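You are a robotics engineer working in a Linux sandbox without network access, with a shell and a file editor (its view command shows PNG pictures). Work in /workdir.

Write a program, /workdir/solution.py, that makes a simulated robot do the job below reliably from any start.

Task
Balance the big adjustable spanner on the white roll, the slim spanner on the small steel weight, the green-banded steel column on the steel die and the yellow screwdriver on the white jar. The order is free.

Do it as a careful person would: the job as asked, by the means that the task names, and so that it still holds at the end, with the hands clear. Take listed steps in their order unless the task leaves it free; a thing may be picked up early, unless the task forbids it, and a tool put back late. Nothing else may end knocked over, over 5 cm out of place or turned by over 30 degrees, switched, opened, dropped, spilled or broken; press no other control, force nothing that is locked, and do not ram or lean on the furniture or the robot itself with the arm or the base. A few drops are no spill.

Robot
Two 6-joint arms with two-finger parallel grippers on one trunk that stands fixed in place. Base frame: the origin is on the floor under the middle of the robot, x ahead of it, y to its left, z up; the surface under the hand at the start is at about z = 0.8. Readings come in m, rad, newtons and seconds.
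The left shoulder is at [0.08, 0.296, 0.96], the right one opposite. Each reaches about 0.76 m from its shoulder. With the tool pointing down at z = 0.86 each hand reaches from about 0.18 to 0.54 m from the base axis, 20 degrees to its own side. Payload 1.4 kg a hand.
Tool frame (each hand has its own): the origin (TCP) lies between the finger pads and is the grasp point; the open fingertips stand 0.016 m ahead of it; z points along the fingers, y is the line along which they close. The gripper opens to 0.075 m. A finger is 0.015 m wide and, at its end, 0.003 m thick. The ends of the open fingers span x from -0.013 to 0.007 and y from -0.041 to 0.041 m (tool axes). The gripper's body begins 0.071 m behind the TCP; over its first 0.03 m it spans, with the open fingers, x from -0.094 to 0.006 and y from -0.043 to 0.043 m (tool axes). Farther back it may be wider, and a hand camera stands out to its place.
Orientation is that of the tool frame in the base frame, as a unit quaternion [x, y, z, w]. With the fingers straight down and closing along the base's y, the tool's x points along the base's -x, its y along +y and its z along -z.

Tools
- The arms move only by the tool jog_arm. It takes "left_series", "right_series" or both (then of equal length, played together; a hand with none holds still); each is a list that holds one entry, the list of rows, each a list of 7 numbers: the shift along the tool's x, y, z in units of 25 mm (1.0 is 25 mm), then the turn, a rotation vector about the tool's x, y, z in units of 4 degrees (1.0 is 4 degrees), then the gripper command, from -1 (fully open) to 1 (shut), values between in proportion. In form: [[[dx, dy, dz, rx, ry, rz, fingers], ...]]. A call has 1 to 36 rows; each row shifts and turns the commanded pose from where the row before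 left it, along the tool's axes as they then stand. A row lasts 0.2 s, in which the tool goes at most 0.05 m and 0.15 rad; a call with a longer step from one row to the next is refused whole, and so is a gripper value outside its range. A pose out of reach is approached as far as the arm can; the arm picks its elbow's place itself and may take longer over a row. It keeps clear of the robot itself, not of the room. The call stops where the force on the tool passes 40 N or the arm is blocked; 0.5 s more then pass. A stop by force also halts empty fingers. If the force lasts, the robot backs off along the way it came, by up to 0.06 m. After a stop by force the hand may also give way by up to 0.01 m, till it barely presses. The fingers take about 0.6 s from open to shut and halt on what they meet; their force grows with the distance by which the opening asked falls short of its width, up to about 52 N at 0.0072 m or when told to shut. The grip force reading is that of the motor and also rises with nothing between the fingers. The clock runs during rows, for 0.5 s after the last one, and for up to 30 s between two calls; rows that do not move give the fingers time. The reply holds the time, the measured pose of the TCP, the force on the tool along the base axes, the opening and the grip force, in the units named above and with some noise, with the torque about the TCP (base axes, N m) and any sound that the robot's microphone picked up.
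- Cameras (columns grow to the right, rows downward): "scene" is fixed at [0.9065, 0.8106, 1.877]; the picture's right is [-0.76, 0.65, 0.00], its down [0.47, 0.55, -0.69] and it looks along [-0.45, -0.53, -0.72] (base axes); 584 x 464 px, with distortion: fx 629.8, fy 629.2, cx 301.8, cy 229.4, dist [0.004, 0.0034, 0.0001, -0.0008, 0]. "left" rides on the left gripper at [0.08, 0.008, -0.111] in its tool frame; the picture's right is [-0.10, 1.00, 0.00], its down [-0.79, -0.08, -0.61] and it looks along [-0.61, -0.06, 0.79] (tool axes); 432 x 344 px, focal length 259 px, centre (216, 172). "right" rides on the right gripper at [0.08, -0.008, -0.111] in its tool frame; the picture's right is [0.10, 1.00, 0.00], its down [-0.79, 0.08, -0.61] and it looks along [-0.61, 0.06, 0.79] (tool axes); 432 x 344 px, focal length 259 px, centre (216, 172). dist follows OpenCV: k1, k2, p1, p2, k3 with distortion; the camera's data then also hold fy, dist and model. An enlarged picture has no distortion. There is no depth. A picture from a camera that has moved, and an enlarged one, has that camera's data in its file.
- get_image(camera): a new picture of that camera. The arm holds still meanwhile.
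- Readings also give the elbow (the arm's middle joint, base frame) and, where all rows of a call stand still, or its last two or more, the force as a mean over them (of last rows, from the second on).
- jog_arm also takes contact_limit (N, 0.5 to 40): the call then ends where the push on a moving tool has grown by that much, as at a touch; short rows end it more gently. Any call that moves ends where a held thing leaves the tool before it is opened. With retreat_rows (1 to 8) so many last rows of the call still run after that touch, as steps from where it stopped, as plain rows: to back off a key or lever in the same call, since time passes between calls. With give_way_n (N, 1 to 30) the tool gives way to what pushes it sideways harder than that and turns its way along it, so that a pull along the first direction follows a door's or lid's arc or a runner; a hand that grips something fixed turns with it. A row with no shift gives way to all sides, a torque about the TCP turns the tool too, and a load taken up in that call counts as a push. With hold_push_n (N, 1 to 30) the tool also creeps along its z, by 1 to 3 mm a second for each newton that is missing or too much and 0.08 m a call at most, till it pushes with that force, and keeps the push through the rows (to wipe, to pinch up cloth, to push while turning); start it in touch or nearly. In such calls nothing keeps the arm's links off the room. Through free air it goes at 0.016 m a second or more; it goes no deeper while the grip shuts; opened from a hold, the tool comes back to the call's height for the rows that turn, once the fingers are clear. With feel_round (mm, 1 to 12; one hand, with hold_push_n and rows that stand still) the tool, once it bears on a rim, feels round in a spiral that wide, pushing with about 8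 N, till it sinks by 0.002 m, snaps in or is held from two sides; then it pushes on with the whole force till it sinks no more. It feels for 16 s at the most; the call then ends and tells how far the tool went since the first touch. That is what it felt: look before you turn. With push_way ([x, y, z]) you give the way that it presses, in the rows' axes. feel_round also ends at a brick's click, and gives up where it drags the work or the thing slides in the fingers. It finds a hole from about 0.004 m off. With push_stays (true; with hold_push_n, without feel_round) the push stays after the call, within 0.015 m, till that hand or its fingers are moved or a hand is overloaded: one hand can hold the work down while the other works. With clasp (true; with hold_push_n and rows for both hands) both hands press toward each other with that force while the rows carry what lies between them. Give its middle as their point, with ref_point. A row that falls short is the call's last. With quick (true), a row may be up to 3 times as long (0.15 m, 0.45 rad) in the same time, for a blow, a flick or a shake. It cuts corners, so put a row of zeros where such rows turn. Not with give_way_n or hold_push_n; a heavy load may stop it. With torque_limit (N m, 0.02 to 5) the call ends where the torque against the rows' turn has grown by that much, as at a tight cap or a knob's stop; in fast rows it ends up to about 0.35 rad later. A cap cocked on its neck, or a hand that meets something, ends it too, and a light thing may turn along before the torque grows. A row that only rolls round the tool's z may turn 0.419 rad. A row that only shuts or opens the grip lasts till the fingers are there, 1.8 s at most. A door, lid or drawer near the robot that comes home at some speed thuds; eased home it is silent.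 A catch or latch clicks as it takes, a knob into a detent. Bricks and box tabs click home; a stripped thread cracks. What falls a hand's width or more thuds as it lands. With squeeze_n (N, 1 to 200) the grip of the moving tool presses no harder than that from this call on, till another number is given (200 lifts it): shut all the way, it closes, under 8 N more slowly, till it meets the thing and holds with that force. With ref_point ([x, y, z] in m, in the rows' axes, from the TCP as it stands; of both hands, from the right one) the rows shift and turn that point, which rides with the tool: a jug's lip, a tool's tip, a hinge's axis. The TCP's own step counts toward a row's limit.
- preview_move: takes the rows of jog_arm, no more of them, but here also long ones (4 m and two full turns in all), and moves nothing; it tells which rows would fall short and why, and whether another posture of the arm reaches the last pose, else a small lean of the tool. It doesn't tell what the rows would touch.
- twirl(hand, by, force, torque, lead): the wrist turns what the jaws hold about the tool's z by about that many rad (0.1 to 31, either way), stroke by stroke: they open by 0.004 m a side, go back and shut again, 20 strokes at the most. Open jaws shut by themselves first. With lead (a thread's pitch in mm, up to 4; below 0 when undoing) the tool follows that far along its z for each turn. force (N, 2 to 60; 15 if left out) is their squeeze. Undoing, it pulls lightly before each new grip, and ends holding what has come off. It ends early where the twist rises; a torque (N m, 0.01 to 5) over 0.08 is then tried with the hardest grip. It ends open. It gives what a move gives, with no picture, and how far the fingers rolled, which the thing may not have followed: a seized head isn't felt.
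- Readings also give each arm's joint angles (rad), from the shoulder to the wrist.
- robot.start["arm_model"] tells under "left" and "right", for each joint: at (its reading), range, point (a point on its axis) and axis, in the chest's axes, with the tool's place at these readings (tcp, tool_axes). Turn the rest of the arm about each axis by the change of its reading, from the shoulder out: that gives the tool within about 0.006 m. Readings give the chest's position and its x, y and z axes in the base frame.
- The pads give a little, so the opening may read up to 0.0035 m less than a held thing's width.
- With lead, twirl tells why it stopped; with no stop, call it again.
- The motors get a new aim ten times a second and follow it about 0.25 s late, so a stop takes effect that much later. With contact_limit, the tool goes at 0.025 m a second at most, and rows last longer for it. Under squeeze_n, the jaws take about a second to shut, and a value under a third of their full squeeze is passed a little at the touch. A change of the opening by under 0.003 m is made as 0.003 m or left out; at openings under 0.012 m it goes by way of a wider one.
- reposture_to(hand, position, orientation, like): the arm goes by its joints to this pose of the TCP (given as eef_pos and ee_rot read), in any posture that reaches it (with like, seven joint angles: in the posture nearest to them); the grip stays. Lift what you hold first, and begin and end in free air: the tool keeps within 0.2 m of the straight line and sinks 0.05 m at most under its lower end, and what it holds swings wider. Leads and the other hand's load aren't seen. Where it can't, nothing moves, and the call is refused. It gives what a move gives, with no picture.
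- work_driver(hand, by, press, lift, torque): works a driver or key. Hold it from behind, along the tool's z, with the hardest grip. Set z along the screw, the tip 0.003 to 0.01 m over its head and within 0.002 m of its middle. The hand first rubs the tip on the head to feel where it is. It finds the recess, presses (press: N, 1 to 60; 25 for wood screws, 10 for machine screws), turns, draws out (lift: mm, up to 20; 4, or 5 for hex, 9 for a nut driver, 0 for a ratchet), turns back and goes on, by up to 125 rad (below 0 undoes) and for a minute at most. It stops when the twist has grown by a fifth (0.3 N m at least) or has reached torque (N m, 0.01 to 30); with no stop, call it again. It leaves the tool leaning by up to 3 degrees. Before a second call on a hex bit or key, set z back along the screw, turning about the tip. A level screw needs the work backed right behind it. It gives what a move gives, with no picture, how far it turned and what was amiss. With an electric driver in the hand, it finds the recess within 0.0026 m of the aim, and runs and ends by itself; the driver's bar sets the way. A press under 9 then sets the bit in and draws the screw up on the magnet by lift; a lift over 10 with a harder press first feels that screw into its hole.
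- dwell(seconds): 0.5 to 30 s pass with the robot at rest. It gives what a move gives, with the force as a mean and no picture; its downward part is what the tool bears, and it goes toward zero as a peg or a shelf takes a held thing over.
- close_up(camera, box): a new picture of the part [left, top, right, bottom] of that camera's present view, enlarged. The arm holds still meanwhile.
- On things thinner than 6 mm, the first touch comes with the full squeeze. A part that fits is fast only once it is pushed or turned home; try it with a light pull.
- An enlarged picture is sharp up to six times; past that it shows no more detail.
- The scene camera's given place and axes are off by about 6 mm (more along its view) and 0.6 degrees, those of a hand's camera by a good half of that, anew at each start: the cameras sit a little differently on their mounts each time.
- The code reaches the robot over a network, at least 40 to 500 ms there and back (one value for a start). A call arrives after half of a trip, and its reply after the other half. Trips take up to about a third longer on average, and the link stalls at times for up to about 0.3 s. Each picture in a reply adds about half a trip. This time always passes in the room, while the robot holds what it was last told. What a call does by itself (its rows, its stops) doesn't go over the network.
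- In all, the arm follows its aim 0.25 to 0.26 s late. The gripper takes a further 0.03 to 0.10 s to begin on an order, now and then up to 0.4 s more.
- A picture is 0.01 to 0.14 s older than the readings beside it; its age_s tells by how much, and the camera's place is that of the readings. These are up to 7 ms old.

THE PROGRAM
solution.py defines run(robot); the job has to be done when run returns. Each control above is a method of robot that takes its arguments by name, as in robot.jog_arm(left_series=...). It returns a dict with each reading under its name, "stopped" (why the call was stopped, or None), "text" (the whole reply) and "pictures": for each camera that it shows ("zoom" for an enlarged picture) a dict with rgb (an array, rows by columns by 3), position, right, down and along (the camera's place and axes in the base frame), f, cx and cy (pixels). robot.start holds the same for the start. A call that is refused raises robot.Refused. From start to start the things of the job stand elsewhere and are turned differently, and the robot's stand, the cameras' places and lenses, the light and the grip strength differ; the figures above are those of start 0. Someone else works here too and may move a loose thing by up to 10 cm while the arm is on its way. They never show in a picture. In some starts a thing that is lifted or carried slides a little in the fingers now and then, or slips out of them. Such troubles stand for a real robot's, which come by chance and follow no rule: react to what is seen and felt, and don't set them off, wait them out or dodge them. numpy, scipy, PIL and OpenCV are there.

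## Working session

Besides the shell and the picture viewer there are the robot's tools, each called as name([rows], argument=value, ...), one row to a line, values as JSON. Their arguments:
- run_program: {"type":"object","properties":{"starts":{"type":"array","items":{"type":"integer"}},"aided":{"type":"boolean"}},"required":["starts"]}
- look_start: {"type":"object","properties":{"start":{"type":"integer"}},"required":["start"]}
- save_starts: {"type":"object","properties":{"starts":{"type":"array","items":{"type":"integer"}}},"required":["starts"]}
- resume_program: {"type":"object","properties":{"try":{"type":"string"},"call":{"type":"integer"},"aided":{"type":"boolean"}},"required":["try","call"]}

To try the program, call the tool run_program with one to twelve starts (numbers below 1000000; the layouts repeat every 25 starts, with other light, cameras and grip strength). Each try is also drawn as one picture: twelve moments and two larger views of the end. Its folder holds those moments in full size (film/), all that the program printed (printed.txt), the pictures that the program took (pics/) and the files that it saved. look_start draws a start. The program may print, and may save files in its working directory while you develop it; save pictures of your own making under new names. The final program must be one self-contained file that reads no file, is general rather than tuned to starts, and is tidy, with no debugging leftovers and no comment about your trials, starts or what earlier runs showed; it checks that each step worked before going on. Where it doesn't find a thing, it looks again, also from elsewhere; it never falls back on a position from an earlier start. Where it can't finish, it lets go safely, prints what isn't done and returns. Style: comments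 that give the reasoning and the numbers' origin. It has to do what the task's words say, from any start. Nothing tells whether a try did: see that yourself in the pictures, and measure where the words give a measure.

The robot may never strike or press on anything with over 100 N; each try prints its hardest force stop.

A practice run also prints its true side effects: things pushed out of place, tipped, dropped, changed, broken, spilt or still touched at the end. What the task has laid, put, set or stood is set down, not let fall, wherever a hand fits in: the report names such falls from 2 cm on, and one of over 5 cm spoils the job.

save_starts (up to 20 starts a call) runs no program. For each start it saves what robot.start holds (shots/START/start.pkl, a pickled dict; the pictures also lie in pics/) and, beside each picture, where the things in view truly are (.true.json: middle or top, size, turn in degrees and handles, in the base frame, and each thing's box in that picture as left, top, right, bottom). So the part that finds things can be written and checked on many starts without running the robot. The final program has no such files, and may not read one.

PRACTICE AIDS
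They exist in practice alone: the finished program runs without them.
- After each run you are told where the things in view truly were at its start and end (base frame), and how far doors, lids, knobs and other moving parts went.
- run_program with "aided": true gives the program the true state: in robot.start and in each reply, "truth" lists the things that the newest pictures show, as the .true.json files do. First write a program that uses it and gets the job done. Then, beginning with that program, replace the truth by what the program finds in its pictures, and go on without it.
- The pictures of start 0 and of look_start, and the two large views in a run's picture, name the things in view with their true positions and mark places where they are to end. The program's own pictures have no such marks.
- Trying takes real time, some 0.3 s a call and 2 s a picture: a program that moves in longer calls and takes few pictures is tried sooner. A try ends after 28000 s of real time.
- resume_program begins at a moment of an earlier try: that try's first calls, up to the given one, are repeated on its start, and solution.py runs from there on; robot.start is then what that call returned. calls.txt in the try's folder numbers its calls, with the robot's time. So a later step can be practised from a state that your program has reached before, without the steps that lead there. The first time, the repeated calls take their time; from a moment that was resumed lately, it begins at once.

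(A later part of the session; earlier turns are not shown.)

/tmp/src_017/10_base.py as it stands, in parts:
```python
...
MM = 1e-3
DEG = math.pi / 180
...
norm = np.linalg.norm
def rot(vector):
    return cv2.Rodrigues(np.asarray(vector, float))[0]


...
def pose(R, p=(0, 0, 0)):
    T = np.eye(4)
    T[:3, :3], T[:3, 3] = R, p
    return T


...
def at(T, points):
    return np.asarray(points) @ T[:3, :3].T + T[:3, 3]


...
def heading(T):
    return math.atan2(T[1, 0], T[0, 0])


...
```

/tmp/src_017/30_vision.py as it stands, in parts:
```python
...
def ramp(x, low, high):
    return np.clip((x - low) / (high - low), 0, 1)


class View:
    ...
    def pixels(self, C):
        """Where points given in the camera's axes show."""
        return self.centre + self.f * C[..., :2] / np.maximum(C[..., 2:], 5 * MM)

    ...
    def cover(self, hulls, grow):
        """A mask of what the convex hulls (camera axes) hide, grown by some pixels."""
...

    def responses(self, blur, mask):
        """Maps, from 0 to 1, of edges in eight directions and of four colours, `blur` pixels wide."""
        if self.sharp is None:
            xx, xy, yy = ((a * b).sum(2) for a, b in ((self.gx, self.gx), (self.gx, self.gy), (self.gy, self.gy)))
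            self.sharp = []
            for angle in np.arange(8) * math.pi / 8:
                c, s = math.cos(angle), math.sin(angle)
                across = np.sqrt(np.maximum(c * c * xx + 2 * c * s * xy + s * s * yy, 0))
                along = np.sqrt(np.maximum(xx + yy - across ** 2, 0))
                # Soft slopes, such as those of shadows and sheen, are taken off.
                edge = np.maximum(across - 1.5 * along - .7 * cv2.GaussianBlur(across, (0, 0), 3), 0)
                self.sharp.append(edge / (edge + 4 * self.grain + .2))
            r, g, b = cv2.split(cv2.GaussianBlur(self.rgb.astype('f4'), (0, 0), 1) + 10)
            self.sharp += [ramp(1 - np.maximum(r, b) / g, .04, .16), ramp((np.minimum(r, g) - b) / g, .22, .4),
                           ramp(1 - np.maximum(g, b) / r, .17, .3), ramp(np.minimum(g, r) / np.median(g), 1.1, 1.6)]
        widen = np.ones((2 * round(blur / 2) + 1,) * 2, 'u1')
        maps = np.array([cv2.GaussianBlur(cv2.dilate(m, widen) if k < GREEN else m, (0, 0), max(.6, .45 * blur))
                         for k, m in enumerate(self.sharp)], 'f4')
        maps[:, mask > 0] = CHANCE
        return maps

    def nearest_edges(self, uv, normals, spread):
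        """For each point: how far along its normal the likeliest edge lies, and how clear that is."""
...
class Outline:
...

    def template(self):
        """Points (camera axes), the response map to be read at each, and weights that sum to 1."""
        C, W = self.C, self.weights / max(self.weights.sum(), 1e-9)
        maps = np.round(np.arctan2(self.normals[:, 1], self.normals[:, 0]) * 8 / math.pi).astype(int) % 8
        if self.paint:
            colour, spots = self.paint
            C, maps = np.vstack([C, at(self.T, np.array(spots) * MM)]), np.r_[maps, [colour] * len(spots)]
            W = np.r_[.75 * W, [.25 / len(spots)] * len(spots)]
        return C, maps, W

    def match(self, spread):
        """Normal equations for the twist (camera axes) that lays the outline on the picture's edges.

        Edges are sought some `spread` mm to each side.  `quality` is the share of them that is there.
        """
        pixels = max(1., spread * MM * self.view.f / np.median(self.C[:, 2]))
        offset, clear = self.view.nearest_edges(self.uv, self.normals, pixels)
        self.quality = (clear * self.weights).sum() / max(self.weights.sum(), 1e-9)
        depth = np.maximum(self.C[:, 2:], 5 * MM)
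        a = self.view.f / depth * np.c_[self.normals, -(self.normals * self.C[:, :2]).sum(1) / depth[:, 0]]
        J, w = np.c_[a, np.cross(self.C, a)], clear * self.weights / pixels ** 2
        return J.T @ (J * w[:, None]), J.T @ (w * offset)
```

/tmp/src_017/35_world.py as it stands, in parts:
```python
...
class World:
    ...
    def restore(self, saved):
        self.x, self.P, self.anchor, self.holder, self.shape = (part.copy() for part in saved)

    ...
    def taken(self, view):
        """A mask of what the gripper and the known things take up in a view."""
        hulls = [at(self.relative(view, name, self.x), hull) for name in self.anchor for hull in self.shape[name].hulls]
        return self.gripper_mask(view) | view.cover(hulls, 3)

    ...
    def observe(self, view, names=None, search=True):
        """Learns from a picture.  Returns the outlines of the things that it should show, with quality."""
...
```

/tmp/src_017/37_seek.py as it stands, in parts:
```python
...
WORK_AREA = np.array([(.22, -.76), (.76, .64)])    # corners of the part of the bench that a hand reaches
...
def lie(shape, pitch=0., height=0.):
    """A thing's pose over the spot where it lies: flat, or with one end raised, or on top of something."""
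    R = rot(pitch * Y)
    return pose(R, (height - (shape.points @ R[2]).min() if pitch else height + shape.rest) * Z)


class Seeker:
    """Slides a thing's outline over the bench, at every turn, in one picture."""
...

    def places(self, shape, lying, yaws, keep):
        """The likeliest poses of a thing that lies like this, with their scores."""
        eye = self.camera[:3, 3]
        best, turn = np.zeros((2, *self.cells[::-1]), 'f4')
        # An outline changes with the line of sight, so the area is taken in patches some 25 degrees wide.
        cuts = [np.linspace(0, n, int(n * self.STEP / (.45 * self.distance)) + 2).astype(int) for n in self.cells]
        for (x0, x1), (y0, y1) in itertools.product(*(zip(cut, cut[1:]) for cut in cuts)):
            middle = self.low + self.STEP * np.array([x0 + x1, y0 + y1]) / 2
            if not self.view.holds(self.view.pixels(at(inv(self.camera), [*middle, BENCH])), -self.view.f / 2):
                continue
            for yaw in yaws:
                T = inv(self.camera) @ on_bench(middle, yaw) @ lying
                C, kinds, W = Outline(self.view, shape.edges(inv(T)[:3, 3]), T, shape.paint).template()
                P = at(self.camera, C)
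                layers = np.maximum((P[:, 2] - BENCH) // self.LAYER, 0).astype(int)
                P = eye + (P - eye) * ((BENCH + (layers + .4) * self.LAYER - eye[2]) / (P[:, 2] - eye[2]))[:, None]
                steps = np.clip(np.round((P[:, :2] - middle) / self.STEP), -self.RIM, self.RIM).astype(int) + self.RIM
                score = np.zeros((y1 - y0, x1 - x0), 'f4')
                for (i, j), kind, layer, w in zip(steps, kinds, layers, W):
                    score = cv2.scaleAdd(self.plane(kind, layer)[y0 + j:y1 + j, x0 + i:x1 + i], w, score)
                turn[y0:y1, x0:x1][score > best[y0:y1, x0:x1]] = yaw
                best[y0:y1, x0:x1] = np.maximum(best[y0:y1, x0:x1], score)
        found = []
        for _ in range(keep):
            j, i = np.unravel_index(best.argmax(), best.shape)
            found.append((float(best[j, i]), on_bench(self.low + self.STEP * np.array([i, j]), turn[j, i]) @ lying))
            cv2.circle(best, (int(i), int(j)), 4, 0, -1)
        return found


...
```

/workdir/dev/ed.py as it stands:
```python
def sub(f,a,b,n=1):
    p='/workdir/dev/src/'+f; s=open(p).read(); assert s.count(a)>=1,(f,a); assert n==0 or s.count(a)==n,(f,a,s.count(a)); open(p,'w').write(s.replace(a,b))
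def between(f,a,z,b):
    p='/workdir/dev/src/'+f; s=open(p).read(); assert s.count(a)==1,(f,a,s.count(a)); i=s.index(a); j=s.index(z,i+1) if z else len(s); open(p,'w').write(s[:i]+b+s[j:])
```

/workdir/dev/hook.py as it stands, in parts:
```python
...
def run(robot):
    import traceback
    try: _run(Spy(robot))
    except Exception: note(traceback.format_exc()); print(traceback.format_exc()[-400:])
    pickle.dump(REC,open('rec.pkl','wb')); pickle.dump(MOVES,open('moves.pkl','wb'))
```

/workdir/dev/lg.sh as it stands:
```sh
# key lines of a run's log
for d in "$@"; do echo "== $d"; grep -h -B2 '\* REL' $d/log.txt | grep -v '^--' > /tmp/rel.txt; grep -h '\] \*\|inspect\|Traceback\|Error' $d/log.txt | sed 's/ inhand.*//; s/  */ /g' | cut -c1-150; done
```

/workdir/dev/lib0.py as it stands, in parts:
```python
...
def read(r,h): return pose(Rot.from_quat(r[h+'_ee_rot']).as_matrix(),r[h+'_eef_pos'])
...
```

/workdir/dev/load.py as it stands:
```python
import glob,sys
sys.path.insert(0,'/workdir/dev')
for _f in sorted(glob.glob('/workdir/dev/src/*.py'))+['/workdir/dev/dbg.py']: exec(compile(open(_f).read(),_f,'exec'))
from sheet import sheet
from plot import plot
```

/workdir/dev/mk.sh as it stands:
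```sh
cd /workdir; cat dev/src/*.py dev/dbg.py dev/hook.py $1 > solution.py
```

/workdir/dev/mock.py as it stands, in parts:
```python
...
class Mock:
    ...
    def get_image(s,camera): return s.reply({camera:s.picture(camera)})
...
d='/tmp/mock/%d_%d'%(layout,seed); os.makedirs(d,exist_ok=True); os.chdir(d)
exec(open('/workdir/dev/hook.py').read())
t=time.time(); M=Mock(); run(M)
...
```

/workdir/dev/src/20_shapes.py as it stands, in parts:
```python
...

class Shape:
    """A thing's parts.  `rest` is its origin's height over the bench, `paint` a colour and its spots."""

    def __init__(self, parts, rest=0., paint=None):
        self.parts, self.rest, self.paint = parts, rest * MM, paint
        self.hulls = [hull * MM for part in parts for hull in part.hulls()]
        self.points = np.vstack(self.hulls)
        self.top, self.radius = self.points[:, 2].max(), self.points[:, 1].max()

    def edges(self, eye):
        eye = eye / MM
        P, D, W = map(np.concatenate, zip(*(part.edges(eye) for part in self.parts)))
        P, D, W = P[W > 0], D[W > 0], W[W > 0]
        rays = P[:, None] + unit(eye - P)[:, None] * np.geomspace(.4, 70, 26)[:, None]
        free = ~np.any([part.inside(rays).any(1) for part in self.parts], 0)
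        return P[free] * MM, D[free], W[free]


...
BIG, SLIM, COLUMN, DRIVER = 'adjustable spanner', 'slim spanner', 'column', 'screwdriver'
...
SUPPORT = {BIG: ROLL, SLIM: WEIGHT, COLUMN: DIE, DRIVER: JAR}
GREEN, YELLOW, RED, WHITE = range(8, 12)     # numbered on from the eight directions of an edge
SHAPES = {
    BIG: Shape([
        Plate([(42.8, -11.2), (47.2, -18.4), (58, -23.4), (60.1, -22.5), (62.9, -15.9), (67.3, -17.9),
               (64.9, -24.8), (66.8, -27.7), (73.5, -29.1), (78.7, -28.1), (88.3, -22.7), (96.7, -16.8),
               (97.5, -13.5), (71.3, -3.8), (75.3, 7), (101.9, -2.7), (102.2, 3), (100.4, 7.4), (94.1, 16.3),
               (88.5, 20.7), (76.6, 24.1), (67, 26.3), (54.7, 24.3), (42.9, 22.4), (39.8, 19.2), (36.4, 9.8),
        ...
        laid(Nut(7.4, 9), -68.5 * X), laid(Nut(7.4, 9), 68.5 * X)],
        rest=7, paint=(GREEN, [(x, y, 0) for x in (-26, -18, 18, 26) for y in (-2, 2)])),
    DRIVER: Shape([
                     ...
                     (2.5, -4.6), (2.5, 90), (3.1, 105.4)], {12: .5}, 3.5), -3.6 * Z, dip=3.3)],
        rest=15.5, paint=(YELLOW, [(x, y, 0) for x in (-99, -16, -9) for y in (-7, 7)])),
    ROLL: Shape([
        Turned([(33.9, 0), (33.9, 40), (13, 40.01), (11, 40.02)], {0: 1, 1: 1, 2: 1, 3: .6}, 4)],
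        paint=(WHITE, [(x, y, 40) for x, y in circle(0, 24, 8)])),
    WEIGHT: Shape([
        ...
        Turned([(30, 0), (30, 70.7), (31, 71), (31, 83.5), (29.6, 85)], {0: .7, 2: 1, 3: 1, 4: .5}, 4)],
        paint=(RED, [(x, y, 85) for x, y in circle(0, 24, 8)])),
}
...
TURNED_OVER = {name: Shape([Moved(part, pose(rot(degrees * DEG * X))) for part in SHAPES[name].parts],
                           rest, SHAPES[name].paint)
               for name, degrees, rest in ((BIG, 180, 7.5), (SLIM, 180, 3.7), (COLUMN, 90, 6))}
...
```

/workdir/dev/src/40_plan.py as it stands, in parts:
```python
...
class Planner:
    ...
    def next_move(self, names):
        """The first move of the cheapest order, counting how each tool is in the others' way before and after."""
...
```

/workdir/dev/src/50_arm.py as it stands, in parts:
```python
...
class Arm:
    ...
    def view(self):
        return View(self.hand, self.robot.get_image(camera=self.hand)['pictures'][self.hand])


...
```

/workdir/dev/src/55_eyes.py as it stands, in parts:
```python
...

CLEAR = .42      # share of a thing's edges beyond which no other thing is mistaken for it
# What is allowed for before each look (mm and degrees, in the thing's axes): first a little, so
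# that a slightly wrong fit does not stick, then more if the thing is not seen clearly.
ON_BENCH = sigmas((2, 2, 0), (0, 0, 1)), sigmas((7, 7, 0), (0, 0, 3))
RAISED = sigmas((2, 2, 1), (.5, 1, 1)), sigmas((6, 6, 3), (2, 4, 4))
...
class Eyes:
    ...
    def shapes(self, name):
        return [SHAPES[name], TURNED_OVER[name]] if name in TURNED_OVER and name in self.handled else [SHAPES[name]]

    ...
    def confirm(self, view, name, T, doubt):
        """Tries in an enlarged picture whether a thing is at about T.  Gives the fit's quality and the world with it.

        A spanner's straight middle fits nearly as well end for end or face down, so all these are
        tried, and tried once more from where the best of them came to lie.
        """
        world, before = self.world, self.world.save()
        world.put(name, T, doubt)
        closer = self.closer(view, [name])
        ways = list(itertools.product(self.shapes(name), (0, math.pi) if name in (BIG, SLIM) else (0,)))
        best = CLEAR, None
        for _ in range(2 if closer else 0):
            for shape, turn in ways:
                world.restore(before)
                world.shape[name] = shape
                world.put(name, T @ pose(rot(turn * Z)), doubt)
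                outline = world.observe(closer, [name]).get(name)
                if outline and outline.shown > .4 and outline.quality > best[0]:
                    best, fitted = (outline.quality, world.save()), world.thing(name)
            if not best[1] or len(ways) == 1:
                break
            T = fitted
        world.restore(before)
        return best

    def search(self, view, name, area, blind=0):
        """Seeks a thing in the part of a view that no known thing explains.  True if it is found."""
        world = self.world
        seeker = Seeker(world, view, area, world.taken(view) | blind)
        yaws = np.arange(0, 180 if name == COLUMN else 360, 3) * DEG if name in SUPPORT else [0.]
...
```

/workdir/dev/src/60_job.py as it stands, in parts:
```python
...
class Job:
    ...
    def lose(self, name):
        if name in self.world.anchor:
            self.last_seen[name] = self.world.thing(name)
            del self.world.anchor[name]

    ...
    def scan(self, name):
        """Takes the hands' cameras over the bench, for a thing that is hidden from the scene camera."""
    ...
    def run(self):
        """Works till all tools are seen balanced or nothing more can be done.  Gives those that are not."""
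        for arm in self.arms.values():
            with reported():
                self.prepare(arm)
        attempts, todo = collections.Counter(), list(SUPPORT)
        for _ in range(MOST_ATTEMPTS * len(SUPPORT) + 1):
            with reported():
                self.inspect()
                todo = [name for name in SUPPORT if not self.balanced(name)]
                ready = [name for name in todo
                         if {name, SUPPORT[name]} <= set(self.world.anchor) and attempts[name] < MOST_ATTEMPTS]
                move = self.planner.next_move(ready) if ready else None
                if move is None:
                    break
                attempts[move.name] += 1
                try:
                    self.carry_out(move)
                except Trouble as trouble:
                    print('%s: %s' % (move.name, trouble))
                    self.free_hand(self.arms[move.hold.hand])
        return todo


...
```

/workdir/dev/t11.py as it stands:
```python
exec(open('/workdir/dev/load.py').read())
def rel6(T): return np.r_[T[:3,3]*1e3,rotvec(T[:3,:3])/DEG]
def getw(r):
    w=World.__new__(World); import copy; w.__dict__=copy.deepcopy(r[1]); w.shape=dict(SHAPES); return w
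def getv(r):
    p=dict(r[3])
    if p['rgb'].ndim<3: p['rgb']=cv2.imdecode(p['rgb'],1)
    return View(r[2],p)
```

View /workdir/viz/s.png

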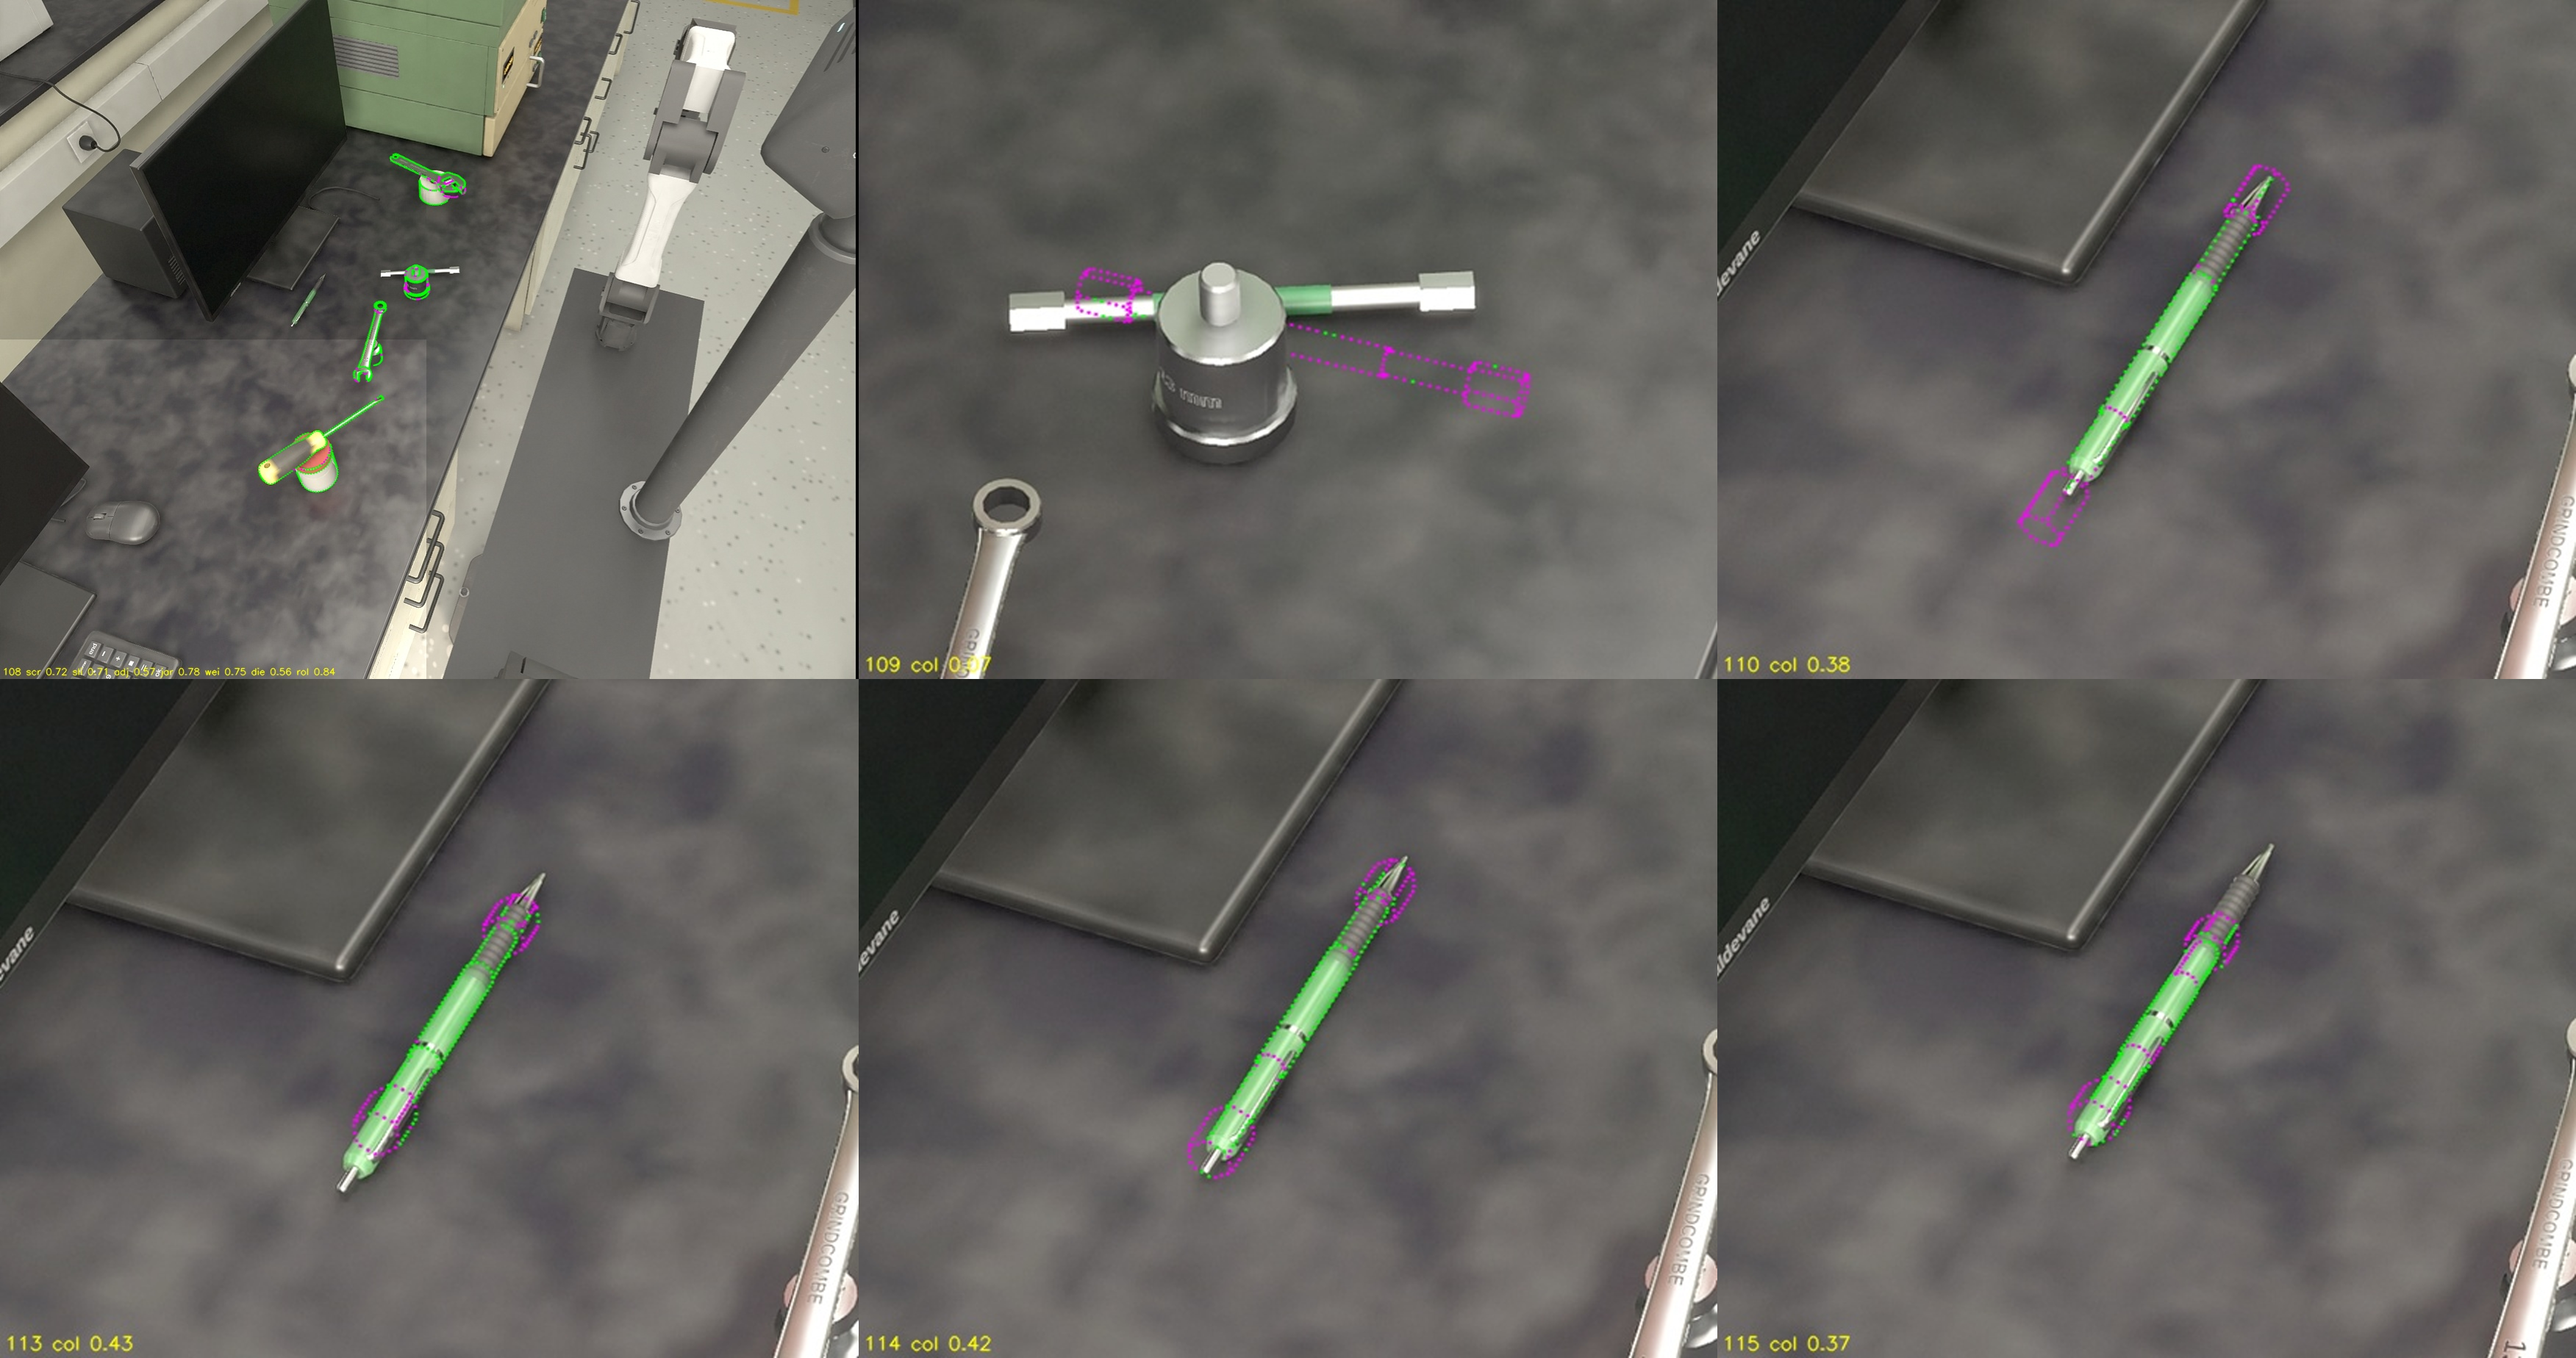

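```bash
cd /workdir; cat > /tmp/t7.py <<'EOF'
exec(open('/workdir/dev/t11.py').read())
import re
rows=[]
for d in sorted(glob.glob('runs/01[6789]*')):
    L=[l for l in open(d+'/log.txt') if ' confirm ' in l]; R=pickle.load(open(d+'/rec.pkl','rb')); keep=[]
    for l in L:
        m=re.search(r'confirm (\w+) (\w+) v(\d+) ([\d.]+) (\w+).*?\](?: off (\d+))?',l[6:]); n=[k for k in SHAPES if k[:4].strip()==m[2]][0]
        r=R[int(m[3])]
        if n in r[1]['anchor'] and float(m[4])>.2: keep.append((d[-3:],n,int(m[6] or -1),m[5],r))
    rows+=keep; del R
pickle.dump(rows,open('/tmp/conf.pkl','wb')); print(len(rows))
EOF
python /tmp/t7.py; cat > /tmp/t8.py <<'EOF'
exec(open('/workdir/dev/t11.py').read())
out=collections.defaultdict(list)
for d,n,off,ok,r in pickle.load(open('/tmp/conf.pkl','rb')):
    v=getv(r); best=None
    for sh in [SHAPES[n]]+([TURNED_OVER[n]] if n in TURNED_OVER else []):
      for turn in ((0,math.pi) if n in(BIG,SLIM) else (0,)):
        w=getw(r); w.shape[n]=sh; w.anchor[n]=w.anchor[n]@pose(rot(turn*Z)); o=w.observe(v,[n]).get(n)
        if o and (best is None or o.quality>best.quality): best=o
    o=best
    if o is None: continue
    _,cl=v.nearest_edges(o.uv,o.normals,max(1,.3*MM*v.f/np.median(o.C[:,2]))); x=o.P[:,0]/SHAPES[n].points[:,0].max()
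    parts=[(cl*o.weights)[k].sum()/max(o.weights[k].sum(),1e-9) if o.weights[k].sum()>4 else np.nan for k in (x<-.72,abs(x)<=.72,x>.72)]
    col=np.nan; bare=np.nan
    if o.paint:
        v.responses(1.2,v.cover([],0)); m=v.sharp[o.paint[0]]
        def rd(s): uv=v.pixels(at(o.T,np.array(s)*MM)).round().astype(int).clip(0,v.size-1); return m[uv[:,1],uv[:,0]]
        col=rd(o.paint[1]).mean()
        if n==COLUMN: bare=max(rd([(s*x,0,0) for x in(35,40,45)]).mean() for s in(1,-1))
    out[n].append((off>25,'%s q%.2f'%(d,o.quality)+(' e%.2f %.2f %.2f'%tuple(parts) if n in SUPPORT else '')+(' c%.2f'%col if o.paint else '')+(' b%.2f'%bare if n==COLUMN else ''),o.quality))
for n,l in out.items():
    print(n); t=sorted([x for x in l if not x[0]],key=lambda x:x[2])
    print('  true :',' | '.join(x[1] for x in (t if n==COLUMN else t[:5]))); print('  false:',' | '.join(x[1] for x in l if x[0]))
EOF
python /tmp/t8.py
```

```text
203
jar
  true : 112 q0.65 c1.00 | 105 q0.70 c1.00 | 115 q0.71 c1.00 | 103 q0.72 c1.00 | t19 q0.74 c1.00
  false: 
screwdriver
  true : 118 q0.47 e0.06 0.57 0.56 c0.67 | 118 q0.48 e0.06 0.57 0.58 c0.67 | 104 q0.51 e0.63 0.53 0.28 c0.97 | 104 q0.52 e0.64 0.53 0.30 c0.99 | 104 q0.52 e0.63 0.54 0.33 c0.96
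  false: 118 q0.38 e0.25 0.44 0.23 c0.00
roll
  true : 104 q0.79 c1.00 | 115 q0.83 c1.00 | 105 q0.83 c1.00 | 112 q0.83 c1.00 | t14 q0.85 c1.00
  false: 133 q0.86 c1.00
die
  true : 105 q0.52 | 115 q0.56 | t14 q0.56 | 133 q0.57 | 104 q0.57
  false: 
adjustable spanner
  true : 115 q0.23 e0.12 0.22 0.31 | 115 q0.48 e0.44 0.46 0.56 | 115 q0.48 e0.42 0.47 0.56 | 115 q0.50 e0.40 0.55 nan | 115 q0.56 e0.43 0.55 0.64
  false: 115 q0.30 e0.40 0.28 nan | 115 q0.26 e0.19 0.29 0.26 | 115 q0.23 e0.22 0.25 0.15 | 122 q0.58 e0.59 0.58 0.57 | 112 q0.26 e0.27 0.33 0.03 | 133 q0.71 e0.64 0.72 0.70
column
  true : t14 q0.45 e0.08 0.51 0.65 c1.00 b0.00 | 118 q0.47 e0.77 0.50 0.04 c1.00 b0.00 | 118 q0.49 e0.77 0.51 0.04 c1.00 b0.00 | 101 q0.51 e0.45 0.56 0.43 c1.00 b0.00 | 105 q0.52 e0.72 0.59 0.08 c1.00 b0.00 | 105 q0.53 e0.72 0.61 0.10 c1.00 b0.00 | 112 q0.54 e0.59 0.49 0.61 c1.00 b0.00 | 108 q0.56 e0.47 0.56 0.65 c1.00 b0.00 | 122 q0.57 e0.37 0.69 0.42 c1.00 b0.00 | 101 q0.59 e0.59 0.58 0.59 c1.00 b0.00 | 104 q0.59 e0.55 0.66 0.45 c1.00 b0.00 | 115 q0.59 e0.67 0.53 0.69 c1.00 b0.00 | 115 q0.61 e0.63 0.59 0.66 c1.00 b0.00 | 107 q0.61 e0.50 0.67 0.59 c1.00 b0.00 | 109 q0.62 e0.51 0.70 0.47 c1.00 b0.00 | 100 q0.65 e0.67 0.71 0.47 c1.00 b0.00 | 100 q0.65 e0.67 0.71 0.47 c1.00 b0.00 | 133 q0.67 e0.63 0.68 0.71 c1.00 b0.00 | t19 q0.70 e0.74 0.70 0.65 c1.00 b0.00 | 103 q0.75 e0.60 0.82 0.70 c1.00 b0.00
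  false: t14 q0.32 e0.30 0.41 0.06 c1.00 b1.00 | t14 q0.30 e0.16 0.41 0.12 c1.00 b1.00 | 118 q0.45 e0.32 0.59 0.14 c0.00 b0.00 | 101 q0.29 e0.12 0.44 0.06 c1.00 b1.00 | 101 q0.26 e0.23 0.36 0.02 c1.00 b0.67 | 104 q0.38 e0.17 0.58 0.06 c1.00 b1.00 | 104 q0.39 e0.18 0.58 0.06 c1.00 b1.00 | 104 q0.38 e0.16 0.57 0.06 c1.00 b1.00 | 104 q0.43 e0.24 0.67 0.09 c1.00 b1.00 | 104 q0.42 e0.19 0.58 0.26 c1.00 b1.00 | 104 q0.37 e0.26 0.49 0.25 c1.00 b1.00 | 105 q0.37 e0.18 0.49 0.22 c0.00 b0.00 | 112 q0.26 e0.10 0.38 0.11 c1.00 b1.00 | 112 q0.27 e0.16 0.40 0.05 c1.00 b1.00
slim spanner
  true : t19 q0.45 e0.80 0.40 0.17 | 115 q0.47 e0.68 0.28 0.61 | 115 q0.47 e0.62 0.32 0.62 | 115 q0.49 e0.64 0.35 0.63 | 104 q0.53 e0.69 0.50 0.39
  false: 115 q0.25 e0.21 0.31 0.21
weight
  true : 104 q0.68 | 112 q0.71 | 115 q0.73 | 105 q0.76 | t19 q0.76
  false: 
```

```bash
cd /workdir; grep 'confirm scene roll' runs/019_start133/log.txt; cat > /tmp/e5.py <<'EOF'
exec(open('/workdir/dev/ed.py').read())
sub('20_shapes.py','''class Shape:
    """A thing's parts.  `rest` is its origin's height over the bench, `paint` a colour and its spots."""
''','''# A colour, spots on a thing that have it, and spots that must not.
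Paint = collections.namedtuple('Paint', 'colour spots bare', defaults=[()])


class Shape:
    """A thing's parts.  `rest` is its origin's height over the bench."""
''')
sub('20_shapes.py',"rest=7, paint=(GREEN, [(x, y, 0) for x in (-26, -18, 18, 26) for y in (-2, 2)])),",
"""rest=7, paint=Paint(GREEN, [(x, y, 0) for x in (-26, -18, 18, 26) for y in (-2, 2)],
                            bare=[(x, 0, 0) for x in (-46, -38, 38, 46)])),""")
sub('20_shapes.py',"rest=15.5, paint=(YELLOW, [(x, y, 0) for x in (-99, -16, -9) for y in (-7, 7)])),",
"""rest=15.5, paint=Paint(YELLOW, [(x, y, 0) for x in (-99, -16, -9) for y in (-7, 7)], bare=[(-58, 0, 0)])),""")
sub('20_shapes.py',"paint=(WHITE","paint=Paint(WHITE")
sub('20_shapes.py',"paint=(RED","paint=Paint(RED")
between('30_vision.py',"            r, g, b = cv2.split(","        widen =","""            self.sharp += self.colours()
""")
sub('30_vision.py','''    def responses(self, blur, mask):''','''    def colours(self):
        """Maps, from 0 to 1, of green, yellow, red and white; the ramps begin above any colour cast."""
        r, g, b = cv2.split(cv2.GaussianBlur(self.rgb.astype('f4'), (0, 0), 1) + 10)
        return [ramp(1 - np.maximum(r, b) / g, .04, .16), ramp((np.minimum(r, g) - b) / g, .22, .4),
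                ramp(1 - np.maximum(g, b) / r, .17, .3), ramp(np.minimum(g, r) / np.median(g), 1.1, 1.6)]

    def responses(self, blur, mask):''')
between('30_vision.py','    def template(self):','    def match(','''    def template(self):
        """Points (camera axes), the response map to be read at each, and weights that make a perfect score 1."""
        C, W = self.C, self.weights / max(self.weights.sum(), 1e-9)
        maps = np.round(np.arctan2(self.normals[:, 1], self.normals[:, 0]) * 8 / math.pi).astype(int) % 8
        if self.paint:
            colour, spots, bare = self.paint
            C = np.vstack([C, at(self.T, np.array([*spots, *bare]) * MM)])
            maps = np.r_[maps, [colour] * (len(spots) + len(bare))]
            W = np.r_[.75 * W, [.25 / len(spots)] * len(spots), [-.06] * len(bare)]
        return C, maps, W

    def rightly_painted(self):
        """Whether a banded thing has its colour on its bands alone; a green pen has much the column's outline."""
        if not self.paint or not self.paint.bare:
            return True
        colour, spots, bare = self.paint
        uv = self.view.pixels(at(self.T, np.array([*spots, *bare]) * MM))
        u, v = np.clip(uv.round().astype(int), 0, self.view.size - 1).T
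        found = self.view.colours()[colour - GREEN][v, u]
        return found[:len(spots)].mean() > .2 > found[len(spots):].mean()

''')
sub('55_eyes.py',"if outline and outline.shown > .4 and outline.quality > best[0]:","if outline and outline.shown > .4 and outline.quality > best[0] and outline.rightly_painted():")
between('55_eyes.py',"        best = CLEAR, None\n        for lies, doubt in rounds:",None,'''        best = CLEAR, None
        for lies, doubt in rounds:
            places = [place for face, lying in itertools.product(self.shapes(name), lies)
                      for place in seeker.places(face, lying, yaws)]
            tried = []
            for score, T in sorted(places, key=lambda place: -place[0]):
                # No spot is tried more than twice, lest something that looks alike crowd out the thing itself.
                crowded = sum(norm(T[:2, 3] - spot) < 50 * MM for spot in tried) >= 2
                if score > PROMISING and best[0] < CERTAIN and len(tried) < 6 and not crowded:
                    tried.append(T[:2, 3])
                    best = max(best, self.confirm(view, name, T, doubt), key=lambda result: result[0])
            if best[0] >= CERTAIN:
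                break
        if best[1]:
            world.restore(best[1])
        return bool(best[1])


''')
sub('55_eyes.py',"CLEAR = .42      # share of a thing's edges beyond which no other thing is mistaken for it\n","""CLEAR = .42      # share of a thing's edges beyond which no other thing is mistaken for it
CERTAIN = .55    # and from which no better fit need be sought
PROMISING = .26  # a seeker's score that is worth a closer look: what a half hidden thing reaches
""")
sub('37_seek.py',"def places(self, shape, lying, yaws, keep):","def places(self, shape, lying, yaws):")
sub('37_seek.py',"for _ in range(keep):","for _ in range(15):")
sub('60_job.py','''                move = self.planner.next_move(ready) if ready else None
                if move is None:
                    break
''','''                move = self.planner.next_move(ready) if ready else None
                if move is None and set(ready) <= doubted:
                    break
                if move is None:         # before they are given up, a hand's camera sees how they truly lie
                    doubted.update(ready)
                    for name in ready:
                        self.lose(name)
                        self.scan(name)
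                    continue
''')
sub('60_job.py',"attempts, todo = collections.Counter(), list(SUPPORT)","attempts, todo, doubted = collections.Counter(), list(SUPPORT), set()")
EOF
python /tmp/e5.py; cat > /tmp/t9.py <<'EOF'
exec(open('/workdir/dev/t11.py').read())
R=pickle.load(open('runs/019_start104/rec.pkl','rb')); w=getw(R[109]); v=getv(R[108]); del w.anchor[COLUMN]
s=Seeker(w,v,WORK_AREA,w.taken(v))
for sc,T in s.places(SHAPES[COLUMN],lie(SHAPES[COLUMN]),np.arange(0,180,3)*DEG): print('%.2f'%sc,T[:2,3]*1e3,round(heading(T)/DEG),end=' | ')
print()
for d,n,off,ok,r in pickle.load(open('/tmp/conf.pkl','rb')):
    if n in(COLUMN,DRIVER):
        w=getw(r); o=w.observe(getv(r),[n]).get(n)
        if o and o.rightly_painted()==(off>25): print(d,n,off,ok,o.quality)
EOF
python /tmp/t9.py
```

```text
[13]   confirm scene roll v7 0.86 OK [ 502.5 -547.5  800. ] off 26
0.44 [ 617.5 -232.5] 93 | 0.44 [ 440.  -377.5] 24 | 0.39 [ 617.5 -245. ] 93 | 0.38 [ 620.  -202.5] 90 | 0.37 [ 620.  -217.5] 87 | 0.33 [ 435.  -367.5] 33 | 0.32 [ 397.5 -392.5] 24 | 0.31 [ 442.5 -387.5] 9 | 0.30 [232.5 140. ] 90 | 0.30 [220. 190.] 105 | 0.30 [ 430. -380.] 21 | 0.30 [245. 165.] 87 | 0.30 [222.5 165. ] 99 | 0.30 [245.  152.5] 90 | 0.29 [247.5 222.5] 87 | 
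104 column 212 OK 0.27230002369530304
104 column 221 no 0.25792880788691624
```

```bash
cd /workdir; python - <<'EOF'
s=open('dev/hook.py').read()
s=s.replace('''    import traceback
''','''    import traceback
    if robot.start.get('time_s',0)>1:
        robot.start['pictures']={c:robot.get_image(camera=c)['pictures'][c] for c in('scene','left','right')}
        old=Eyes.__init__
        def init(s,*a): old(s,*a); s.handled=set(SUPPORT)
        Eyes.__init__=init
''')
open('dev/hook.py','w').write(s)
EOF
sh dev/mk.sh; sed -n '283,287p' runs/019_start104/calls.txt | cut -c1-150; (python dev/mock.py 4 5 1 .3 2>&1 | tail -8)
```

```text
283 407.7 s jog_arm
284 411.0 s jog_arm
285 413.6 s jog_arm
286 417.9 s jog_arm
287 418.4 s close_up
MOVED adjustable spanner
MOVED weight
MOVED jar
Not done: the column is not balanced on the die.
4 5 205s [498] {'adj': 0.1, 'sli': 3.0, 'col': np.False_, 'scr': 0.6}
```

resume_program(try="runs/019_start104", call=284, aided=true)

```text
start 104: the program ran to its end; ended at 982 s after 352 calls; force stops 0; side effects: none; picture: runs/020_start104/film.png
truly, at the start (base frame, m): adjustable spanner middle [0.315, -0.388, 0.808], turned 102.0 degrees; label roll middle [0.509, -0.601, 0.82], turned 90.0 degrees; spanner middle [0.421, -0.018, 0.804], turned -22.0 degrees; test weight middle [0.459, -0.144, 0.823], turned 53.0 degrees; green-banded steel column middle [0.51, -0.407, 0.807], turned -178.0 degrees; pellet die middle [0.444, -0.324, 0.833], turned 166.0 degrees; flat screwdriver middle [0.54, -0.026, 0.815], turned -90.0 degrees; blending jar middle [0.45, 0.093, 0.842], turned 180.0 degrees; pen middle [0.63, -0.226, 0.805], turned -90.0 degrees; computer mouse middle [0.689, 0.268, 0.819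], turned -75.0 degrees; middle monitor panel middle [0.738, -0.342, 1.04], turned to -0.1 degrees (shut -4.0, open 18.0)
truly, at the end (base frame, m): adjustable spanner middle [0.534, -0.611, 0.846], turned 160.0 degrees; label roll middle [0.509, -0.601, 0.82], turned 90.0 degrees; spanner middle [0.452, -0.143, 0.848], turned 1.0 degrees; test weight middle [0.459, -0.144, 0.823], turned 53.0 degrees; green-banded steel column middle [0.444, -0.325, 0.873], turned -89.0 degrees; pellet die middle [0.444, -0.324, 0.833], turned 166.0 degrees; flat screwdriver middle [0.436, 0.066, 0.9], turned -119.0 degrees; blending jar middle [0.45, 0.093, 0.842], turned 180.0 degrees
truly, parts that move: middle monitor panel turns from -4 (shut) to 18 (open) degrees: -0.1 at the start, -0.1 to -0.1 on the way, -0.1 at the end; column oven door turns from 0 (shut) to 110 (open) degrees: 0 at the start, 0 to 0 on the way, 0 at the end; columns drawer slides from 0 (shut) to 380 (open) mm: 0 at the start, 0 to 0 on the way, 0 at the end; guard columns drawer slides from 0 (shut) to 380 (open) mm: 0 at the start, 0 to 0 on the way, 0 at the end
slim spanner: the slim spanner is not seen where it was
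adjustable spanner: the adjustable spanner is not seen where it was
adjustable spanner: the adjustable spanner is not seen where it was
adjustable spanner: the adjustable spanner is not seen where it was
adjustable spanner: the adjustable spanner is not seen where it was
adjustable spanner: the adjustable spanner is not seen where it was
adjustable spanner: the adjustable spanner is not seen where it was
adjustable spanner: the adjustable spanner is not seen where it was
adjustable spanner: the adjustable spanner is not seen where it was
Not done: the adjustable spanner is not balanced on the roll.
```

```bash
cd /workdir; grep 'confirm\|\*\|inspect' runs/020_start104/log.txt | cut -c1-130 | head -75; echo; sh dev/lg.sh /tmp/mock/4_5 | tail -32
```

```text
[11]   confirm scene jar v5 0.61 OK [442.5  87.5 800. ] off 9
[12] * confirm scene scre v6 0.40 no [467.5  35.  815.5] off 44
[13] * confirm scene scre v7 0.33 no [460.   25.  815.5] off 48
[14] * confirm scene scre v8 0.34 no [242.5  82.5 815.5] off 194
[15] * confirm scene scre v9 0.34 no [250.  195.  815.5] off 226
[16] * confirm scene scre v10 0.35 no [242.5  95.  815.5] off 196
[17] * confirm scene scre v11 0.33 no [245.  205.  815.5] off 236
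[18]   confirm scene scre v12 0.52 OK [427.5  60.  900.5] off 10
[19] * confirm scene scre v13 0.40 no [460.   42.5 831.8] off 34
[20] * confirm scene scre v14 0.36 no [237.5  95.  848. ] off 201
[21] * confirm scene scre v15 0.35 no [235.  105.  879.1] off 205
[22] * confirm scene scre v16 0.34 no [245.  210.  847.9] off 239
[23] * confirm scene scre v17 0.34 no [247.5 195.  831.8] off 228
[24]   confirm scene roll v18 0.47 OK [ 495. -610.  800.] off 17
[25] * confirm scene roll v19 0.23 no [ 480. -565.  800.] off 46
[26] * confirm scene roll v20 0.12 no [235. 190. 800.] off 837
[27] * confirm scene roll v21 0.11 no [220. 290. 800.] off 937
[28] * confirm scene roll v22 0.13 no [220. 150. 800.] off 805
[29] * confirm scene roll v23 0.13 no [220.  217.5 800. ] off 868
[30]   confirm scene die v24 0.58 OK [ 432.5 -330.   800. ] off 13
[31]   confirm scene adju v25 0.57 OK [ 532.5 -665.   807.5] off 54
[32] * confirm scene colu v26 0.38 no [ 620.  -227.5  807. ] off 216
[33] * confirm scene colu v27 0.37 no [ 620.  -227.5  807. ] off 216
[34]   confirm scene colu v28 0.45 OK [ 442.5 -372.5  807. ] off 13
[35] * confirm scene colu v29 0.41 no [ 440.  -372.5  807. ] off 15
[36] * confirm scene colu v30 0.34 no [ 470. -195.  807.] off 171
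[37] * confirm scene colu v31 0.36 no [ 470. -195.  807.] off 171
[38] * confirm scene colu v32 0.33 no [ 600.  -190.   844.3] off 229
[39] * confirm scene colu v33 0.33 no [ 600.  -190.   844.3] off 229
[40] * confirm scene colu v34 0.33 no [ 430.  -352.5  832.5] off 26
[41] * confirm scene colu v35 0.32 no [ 430.  -352.5  832.5] off 26
[42] * confirm scene colu v36 0.14 no [ 465.  -755.   819.8] off 390
[43] * confirm scene colu v37 0.18 no [ 435.  -752.5  856.6] off 388
[44]   confirm scene slim v38 0.55 OK [ 467.5 -185.   803.7] off 36
[45] * confirm scene weig v39 0.21 no [235.  207.5 800. ] off 417
[46]   confirm scene weig v40 0.47 OK [ 447.5 -150.   800. ] off 13
[47] * confirm scene weig v41 0.22 no [240.  187.5 800. ] off 397
[48] * confirm scene weig v42 0.18 no [605.  412.5 800. ] off 575
[48]   inspect adj 0.00 sli 0.00 col 0.00 scr 0.00B rol 0.00 wei 0.18 die 0.00 jar 0.00
[48] * MOVE slim right f1 g-14 l0 t0 0.0
[85] * SLID n8 [ 0.6 -0.   3.4  0.   0.1 -0. ] sli 0.26/0.48 sli 0.31/0.54
[91] * SLID n8 [ 28.6  -0.9  10.9  -0.  -19.5  -3.9] sli 0.17/0.40 sli 0.39/0.40
[98] * SLID n8 [ 34.5  -0.4  15.3  -0.2 -19.8  -3.6] sli 0.25/0.36 sli 0.41/0.41 wei 0.66/0.38
[119] * REL rest [ 0.8 -2.1 -1.2 -1.1  1.7] true -12.6,2.4 z873 t11 inhand [ 31.3   0.   19.3  -1.2 -12.2  -4.1] lag [ 2.  -1.1  3
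[121] * TRUE slim spanner [0.465, -0.115, 0.839] 96.0 -> [0.477, -0.111, 0.825] 92.0 tilt 17
[122] * TRUE slim spanner [0.477, -0.111, 0.825] 92.0 -> [0.485, -0.113, 0.804] 90.0 tilt 1
[125] * TROUBLE the slim spanner is not seen where it was
[132] * confirm scene slim v68 0.11 no [ 452.9 -157.   846.4] off 54
[133]   confirm scene slim v69 0.64 OK [ 477.5 -120.   803.7] off 10
[133]   inspect adj 0.00 sli 0.64 col 0.00 scr 0.00B rol 0.00 wei 0.00 die 0.00 jar 0.00
[133] * MOVE slim right f0 g28 l10 t0 0.2
[195] * REL rest [ 0.4  0.1  0.6  0.4 -0.1] true -0.0,-1.1 z848 t1 inhand [-2.3 -0.2  1.8  0.   2.  -0. ] lag [1.6 0.7 3.3]
[206]   inspect adj 0.67 sli 0.68B col 0.61 scr 0.72B rol 0.53 wei 0.51 die 0.56 jar 0.78
[206] * MOVE colu right f0 g38 l-10 t-8 8.0
[274] * REL rest [-0.8  0.1  1.9 -0.6 -0.5] true -1.0,0.0 z873 t178 inhand [ 0.   0.1 -1.5  0.1 -1.7 -0.1] lag [2.2 1.7 2.8]
[285]   inspect adj 0.67 sli 0.68B col 0.46B scr 0.72B rol 0.53 wei 0.53 die 0.63 jar 0.78
[285] * MOVE adju right f1 g-10 l40 t0 31.2
[288] * TROUBLE the adjustable spanner is not seen where it was
[293]   inspect adj 0.67 sli 0.68B col 0.46B scr 0.73B rol 0.53 wei 0.53 die 0.63 jar 0.78
[293] * MOVE adju right f1 g-10 l40 t0 31.1
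[296] * TROUBLE the adjustable spanner is not seen where it was
[301]   inspect adj 0.67 sli 0.68B col 0.45B scr 0.73B rol 0.53 wei 0.52 die 0.63 jar 0.78
[301] * MOVE adju right f1 g-10 l40 t0 31.2
[304] * TROUBLE the adjustable spanner is not seen where it was
[309]   inspect adj 0.67 sli 0.69B col 0.45B scr 0.73B rol 0.53 wei 0.52 die 0.63 jar 0.78
[309] * MOVE adju right f1 g-10 l40 t0 31.5
[312] * TROUBLE the adjustable spanner is not seen where it was
[317]   inspect adj 0.67 sli 0.69B col 0.45B scr 0.73B rol 0.53 wei 0.52 die 0.63 jar 0.78
[317] * MOVE adju right f1 g-10 l40 t0 31.8
[320] * TROUBLE the adjustable spanner is not seen where it was
[325]   inspect adj 0.67 sli 0.69B col 0.45B scr 0.73B rol 0.53 wei 0.52 die 0.63 jar 0.78
[325] * MOVE adju right f1 g-10 l40 t0 31.9
[328] * TROUBLE the adjustable spanner is not seen where it was
[333]   inspect adj 0.67 sli 0.69B col 0.45B scr 0.73B rol 0.53 wei 0.52 die 0.63 jar 0.78
[333] * MOVE adju right f1 g-10 l40 t0 32.1

[187] * confirm right colu v119 0.10 no [ 470. -397.5 807. ] off 41
[188] * confirm right colu v120 0.07 no [ 582.5 -395. 807. ] off 73
[191] * confirm right colu v122 0.15 no [ 572.5 -392.5 807. ] off 64
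[192] * confirm right colu v123 0.56 no [ 517.5 -395. 807. ] off 14
[193] * confirm right colu v124 0.13 no [ 470. -397.5 807. ] off 41
[194] inspect adj 0.00 sli 0.00 col 0.13 scr 0.00 rol 0.00 wei 0.00 die 0.00 jar 0.00
[194] * MOVE adju right f1 g12 l25 t0 1.8
[201] * TRUE adjustable spanner [0.315, -0.388, 0.808] 102 -> [0.34, -0.396, 0.808] 97 tilt 0
[262] * REL rest [-0.2 0.1 0.2 0.1 0.7] true 0.1,-0.3 z847 t1
[274] * confirm scene colu v149 0.24 no [ 495. -397.5 807. ] off 18
[275] * confirm scene colu v150 0.19 no [ 485. -400. 807.] off 26
[276] * confirm scene colu v151 0.09 no [ 567.5 -395. 807. ] off 59
[277] * confirm scene colu v152 0.06 no [ 557.5 -392.5 807. ] off 50
[277] inspect adj 0.00B sli 0.00 col 0.06 scr 0.00 rol 0.00 wei 0.00 die 0.00 jar 0.00
[277] * MOVE slim right f0 g28 l5 t0 0.1
[316] * TRUE weight [0.459, -0.144, 0.8] 0 -> [0.395, -0.145, 0.8] 18 tilt 0
[321] * confirm right weig v167 0.06 no [ 467.9 -136.2 800. ] off 73
[401] * REL rest [ 1.7 -0.1 4.6 -0.5 -1.8] true -3.8,0.1 z848 t6
[413] * confirm scene colu v196 0.22 no [ 492.5 -395. 807. ] off 21
[414] * confirm scene colu v197 0.24 no [ 502.5 -397.5 807. ] off 12
[415] * confirm scene colu v198 0.08 no [ 567.5 -395. 807. ] off 59
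[416] * confirm scene colu v199 0.06 no [ 557.5 -392.5 807. ] off 50
[416] inspect adj 0.00B sli 0.00B col 0.06 scr 0.00 rol 0.00 wei 0.00 die 0.00 jar 0.00
[416] * MOVE scre left f0 g-50 l10 t16 2.1
[447] * TRUE jar [0.45, 0.093, 0.8] 0 -> [0.383, 0.097, 0.8] -5 tilt 0
[454] * confirm left jar v214 0.06 no [456.4 98.1 799.6] off 73
[483] * REL rest [ 0.1 0.1 -0. -0.3 -0.8] true 0.3,-0.7 z901 t1
[495] * confirm scene colu v231 0.22 no [ 497.5 -397.5 807. ] off 16
[496] * confirm scene colu v232 0.19 no [ 487.5 -400. 807. ] off 24
[497] * confirm scene colu v233 0.08 no [ 567.5 -395. 807. ] off 59
[498] * confirm scene colu v234 0.06 no [ 557.5 -392.5 807. ] off 50
[498] inspect adj 0.00B sli 0.00B col 0.06 scr 0.00B rol 0.00 wei 0.00 die 0.00 jar 0.00
```

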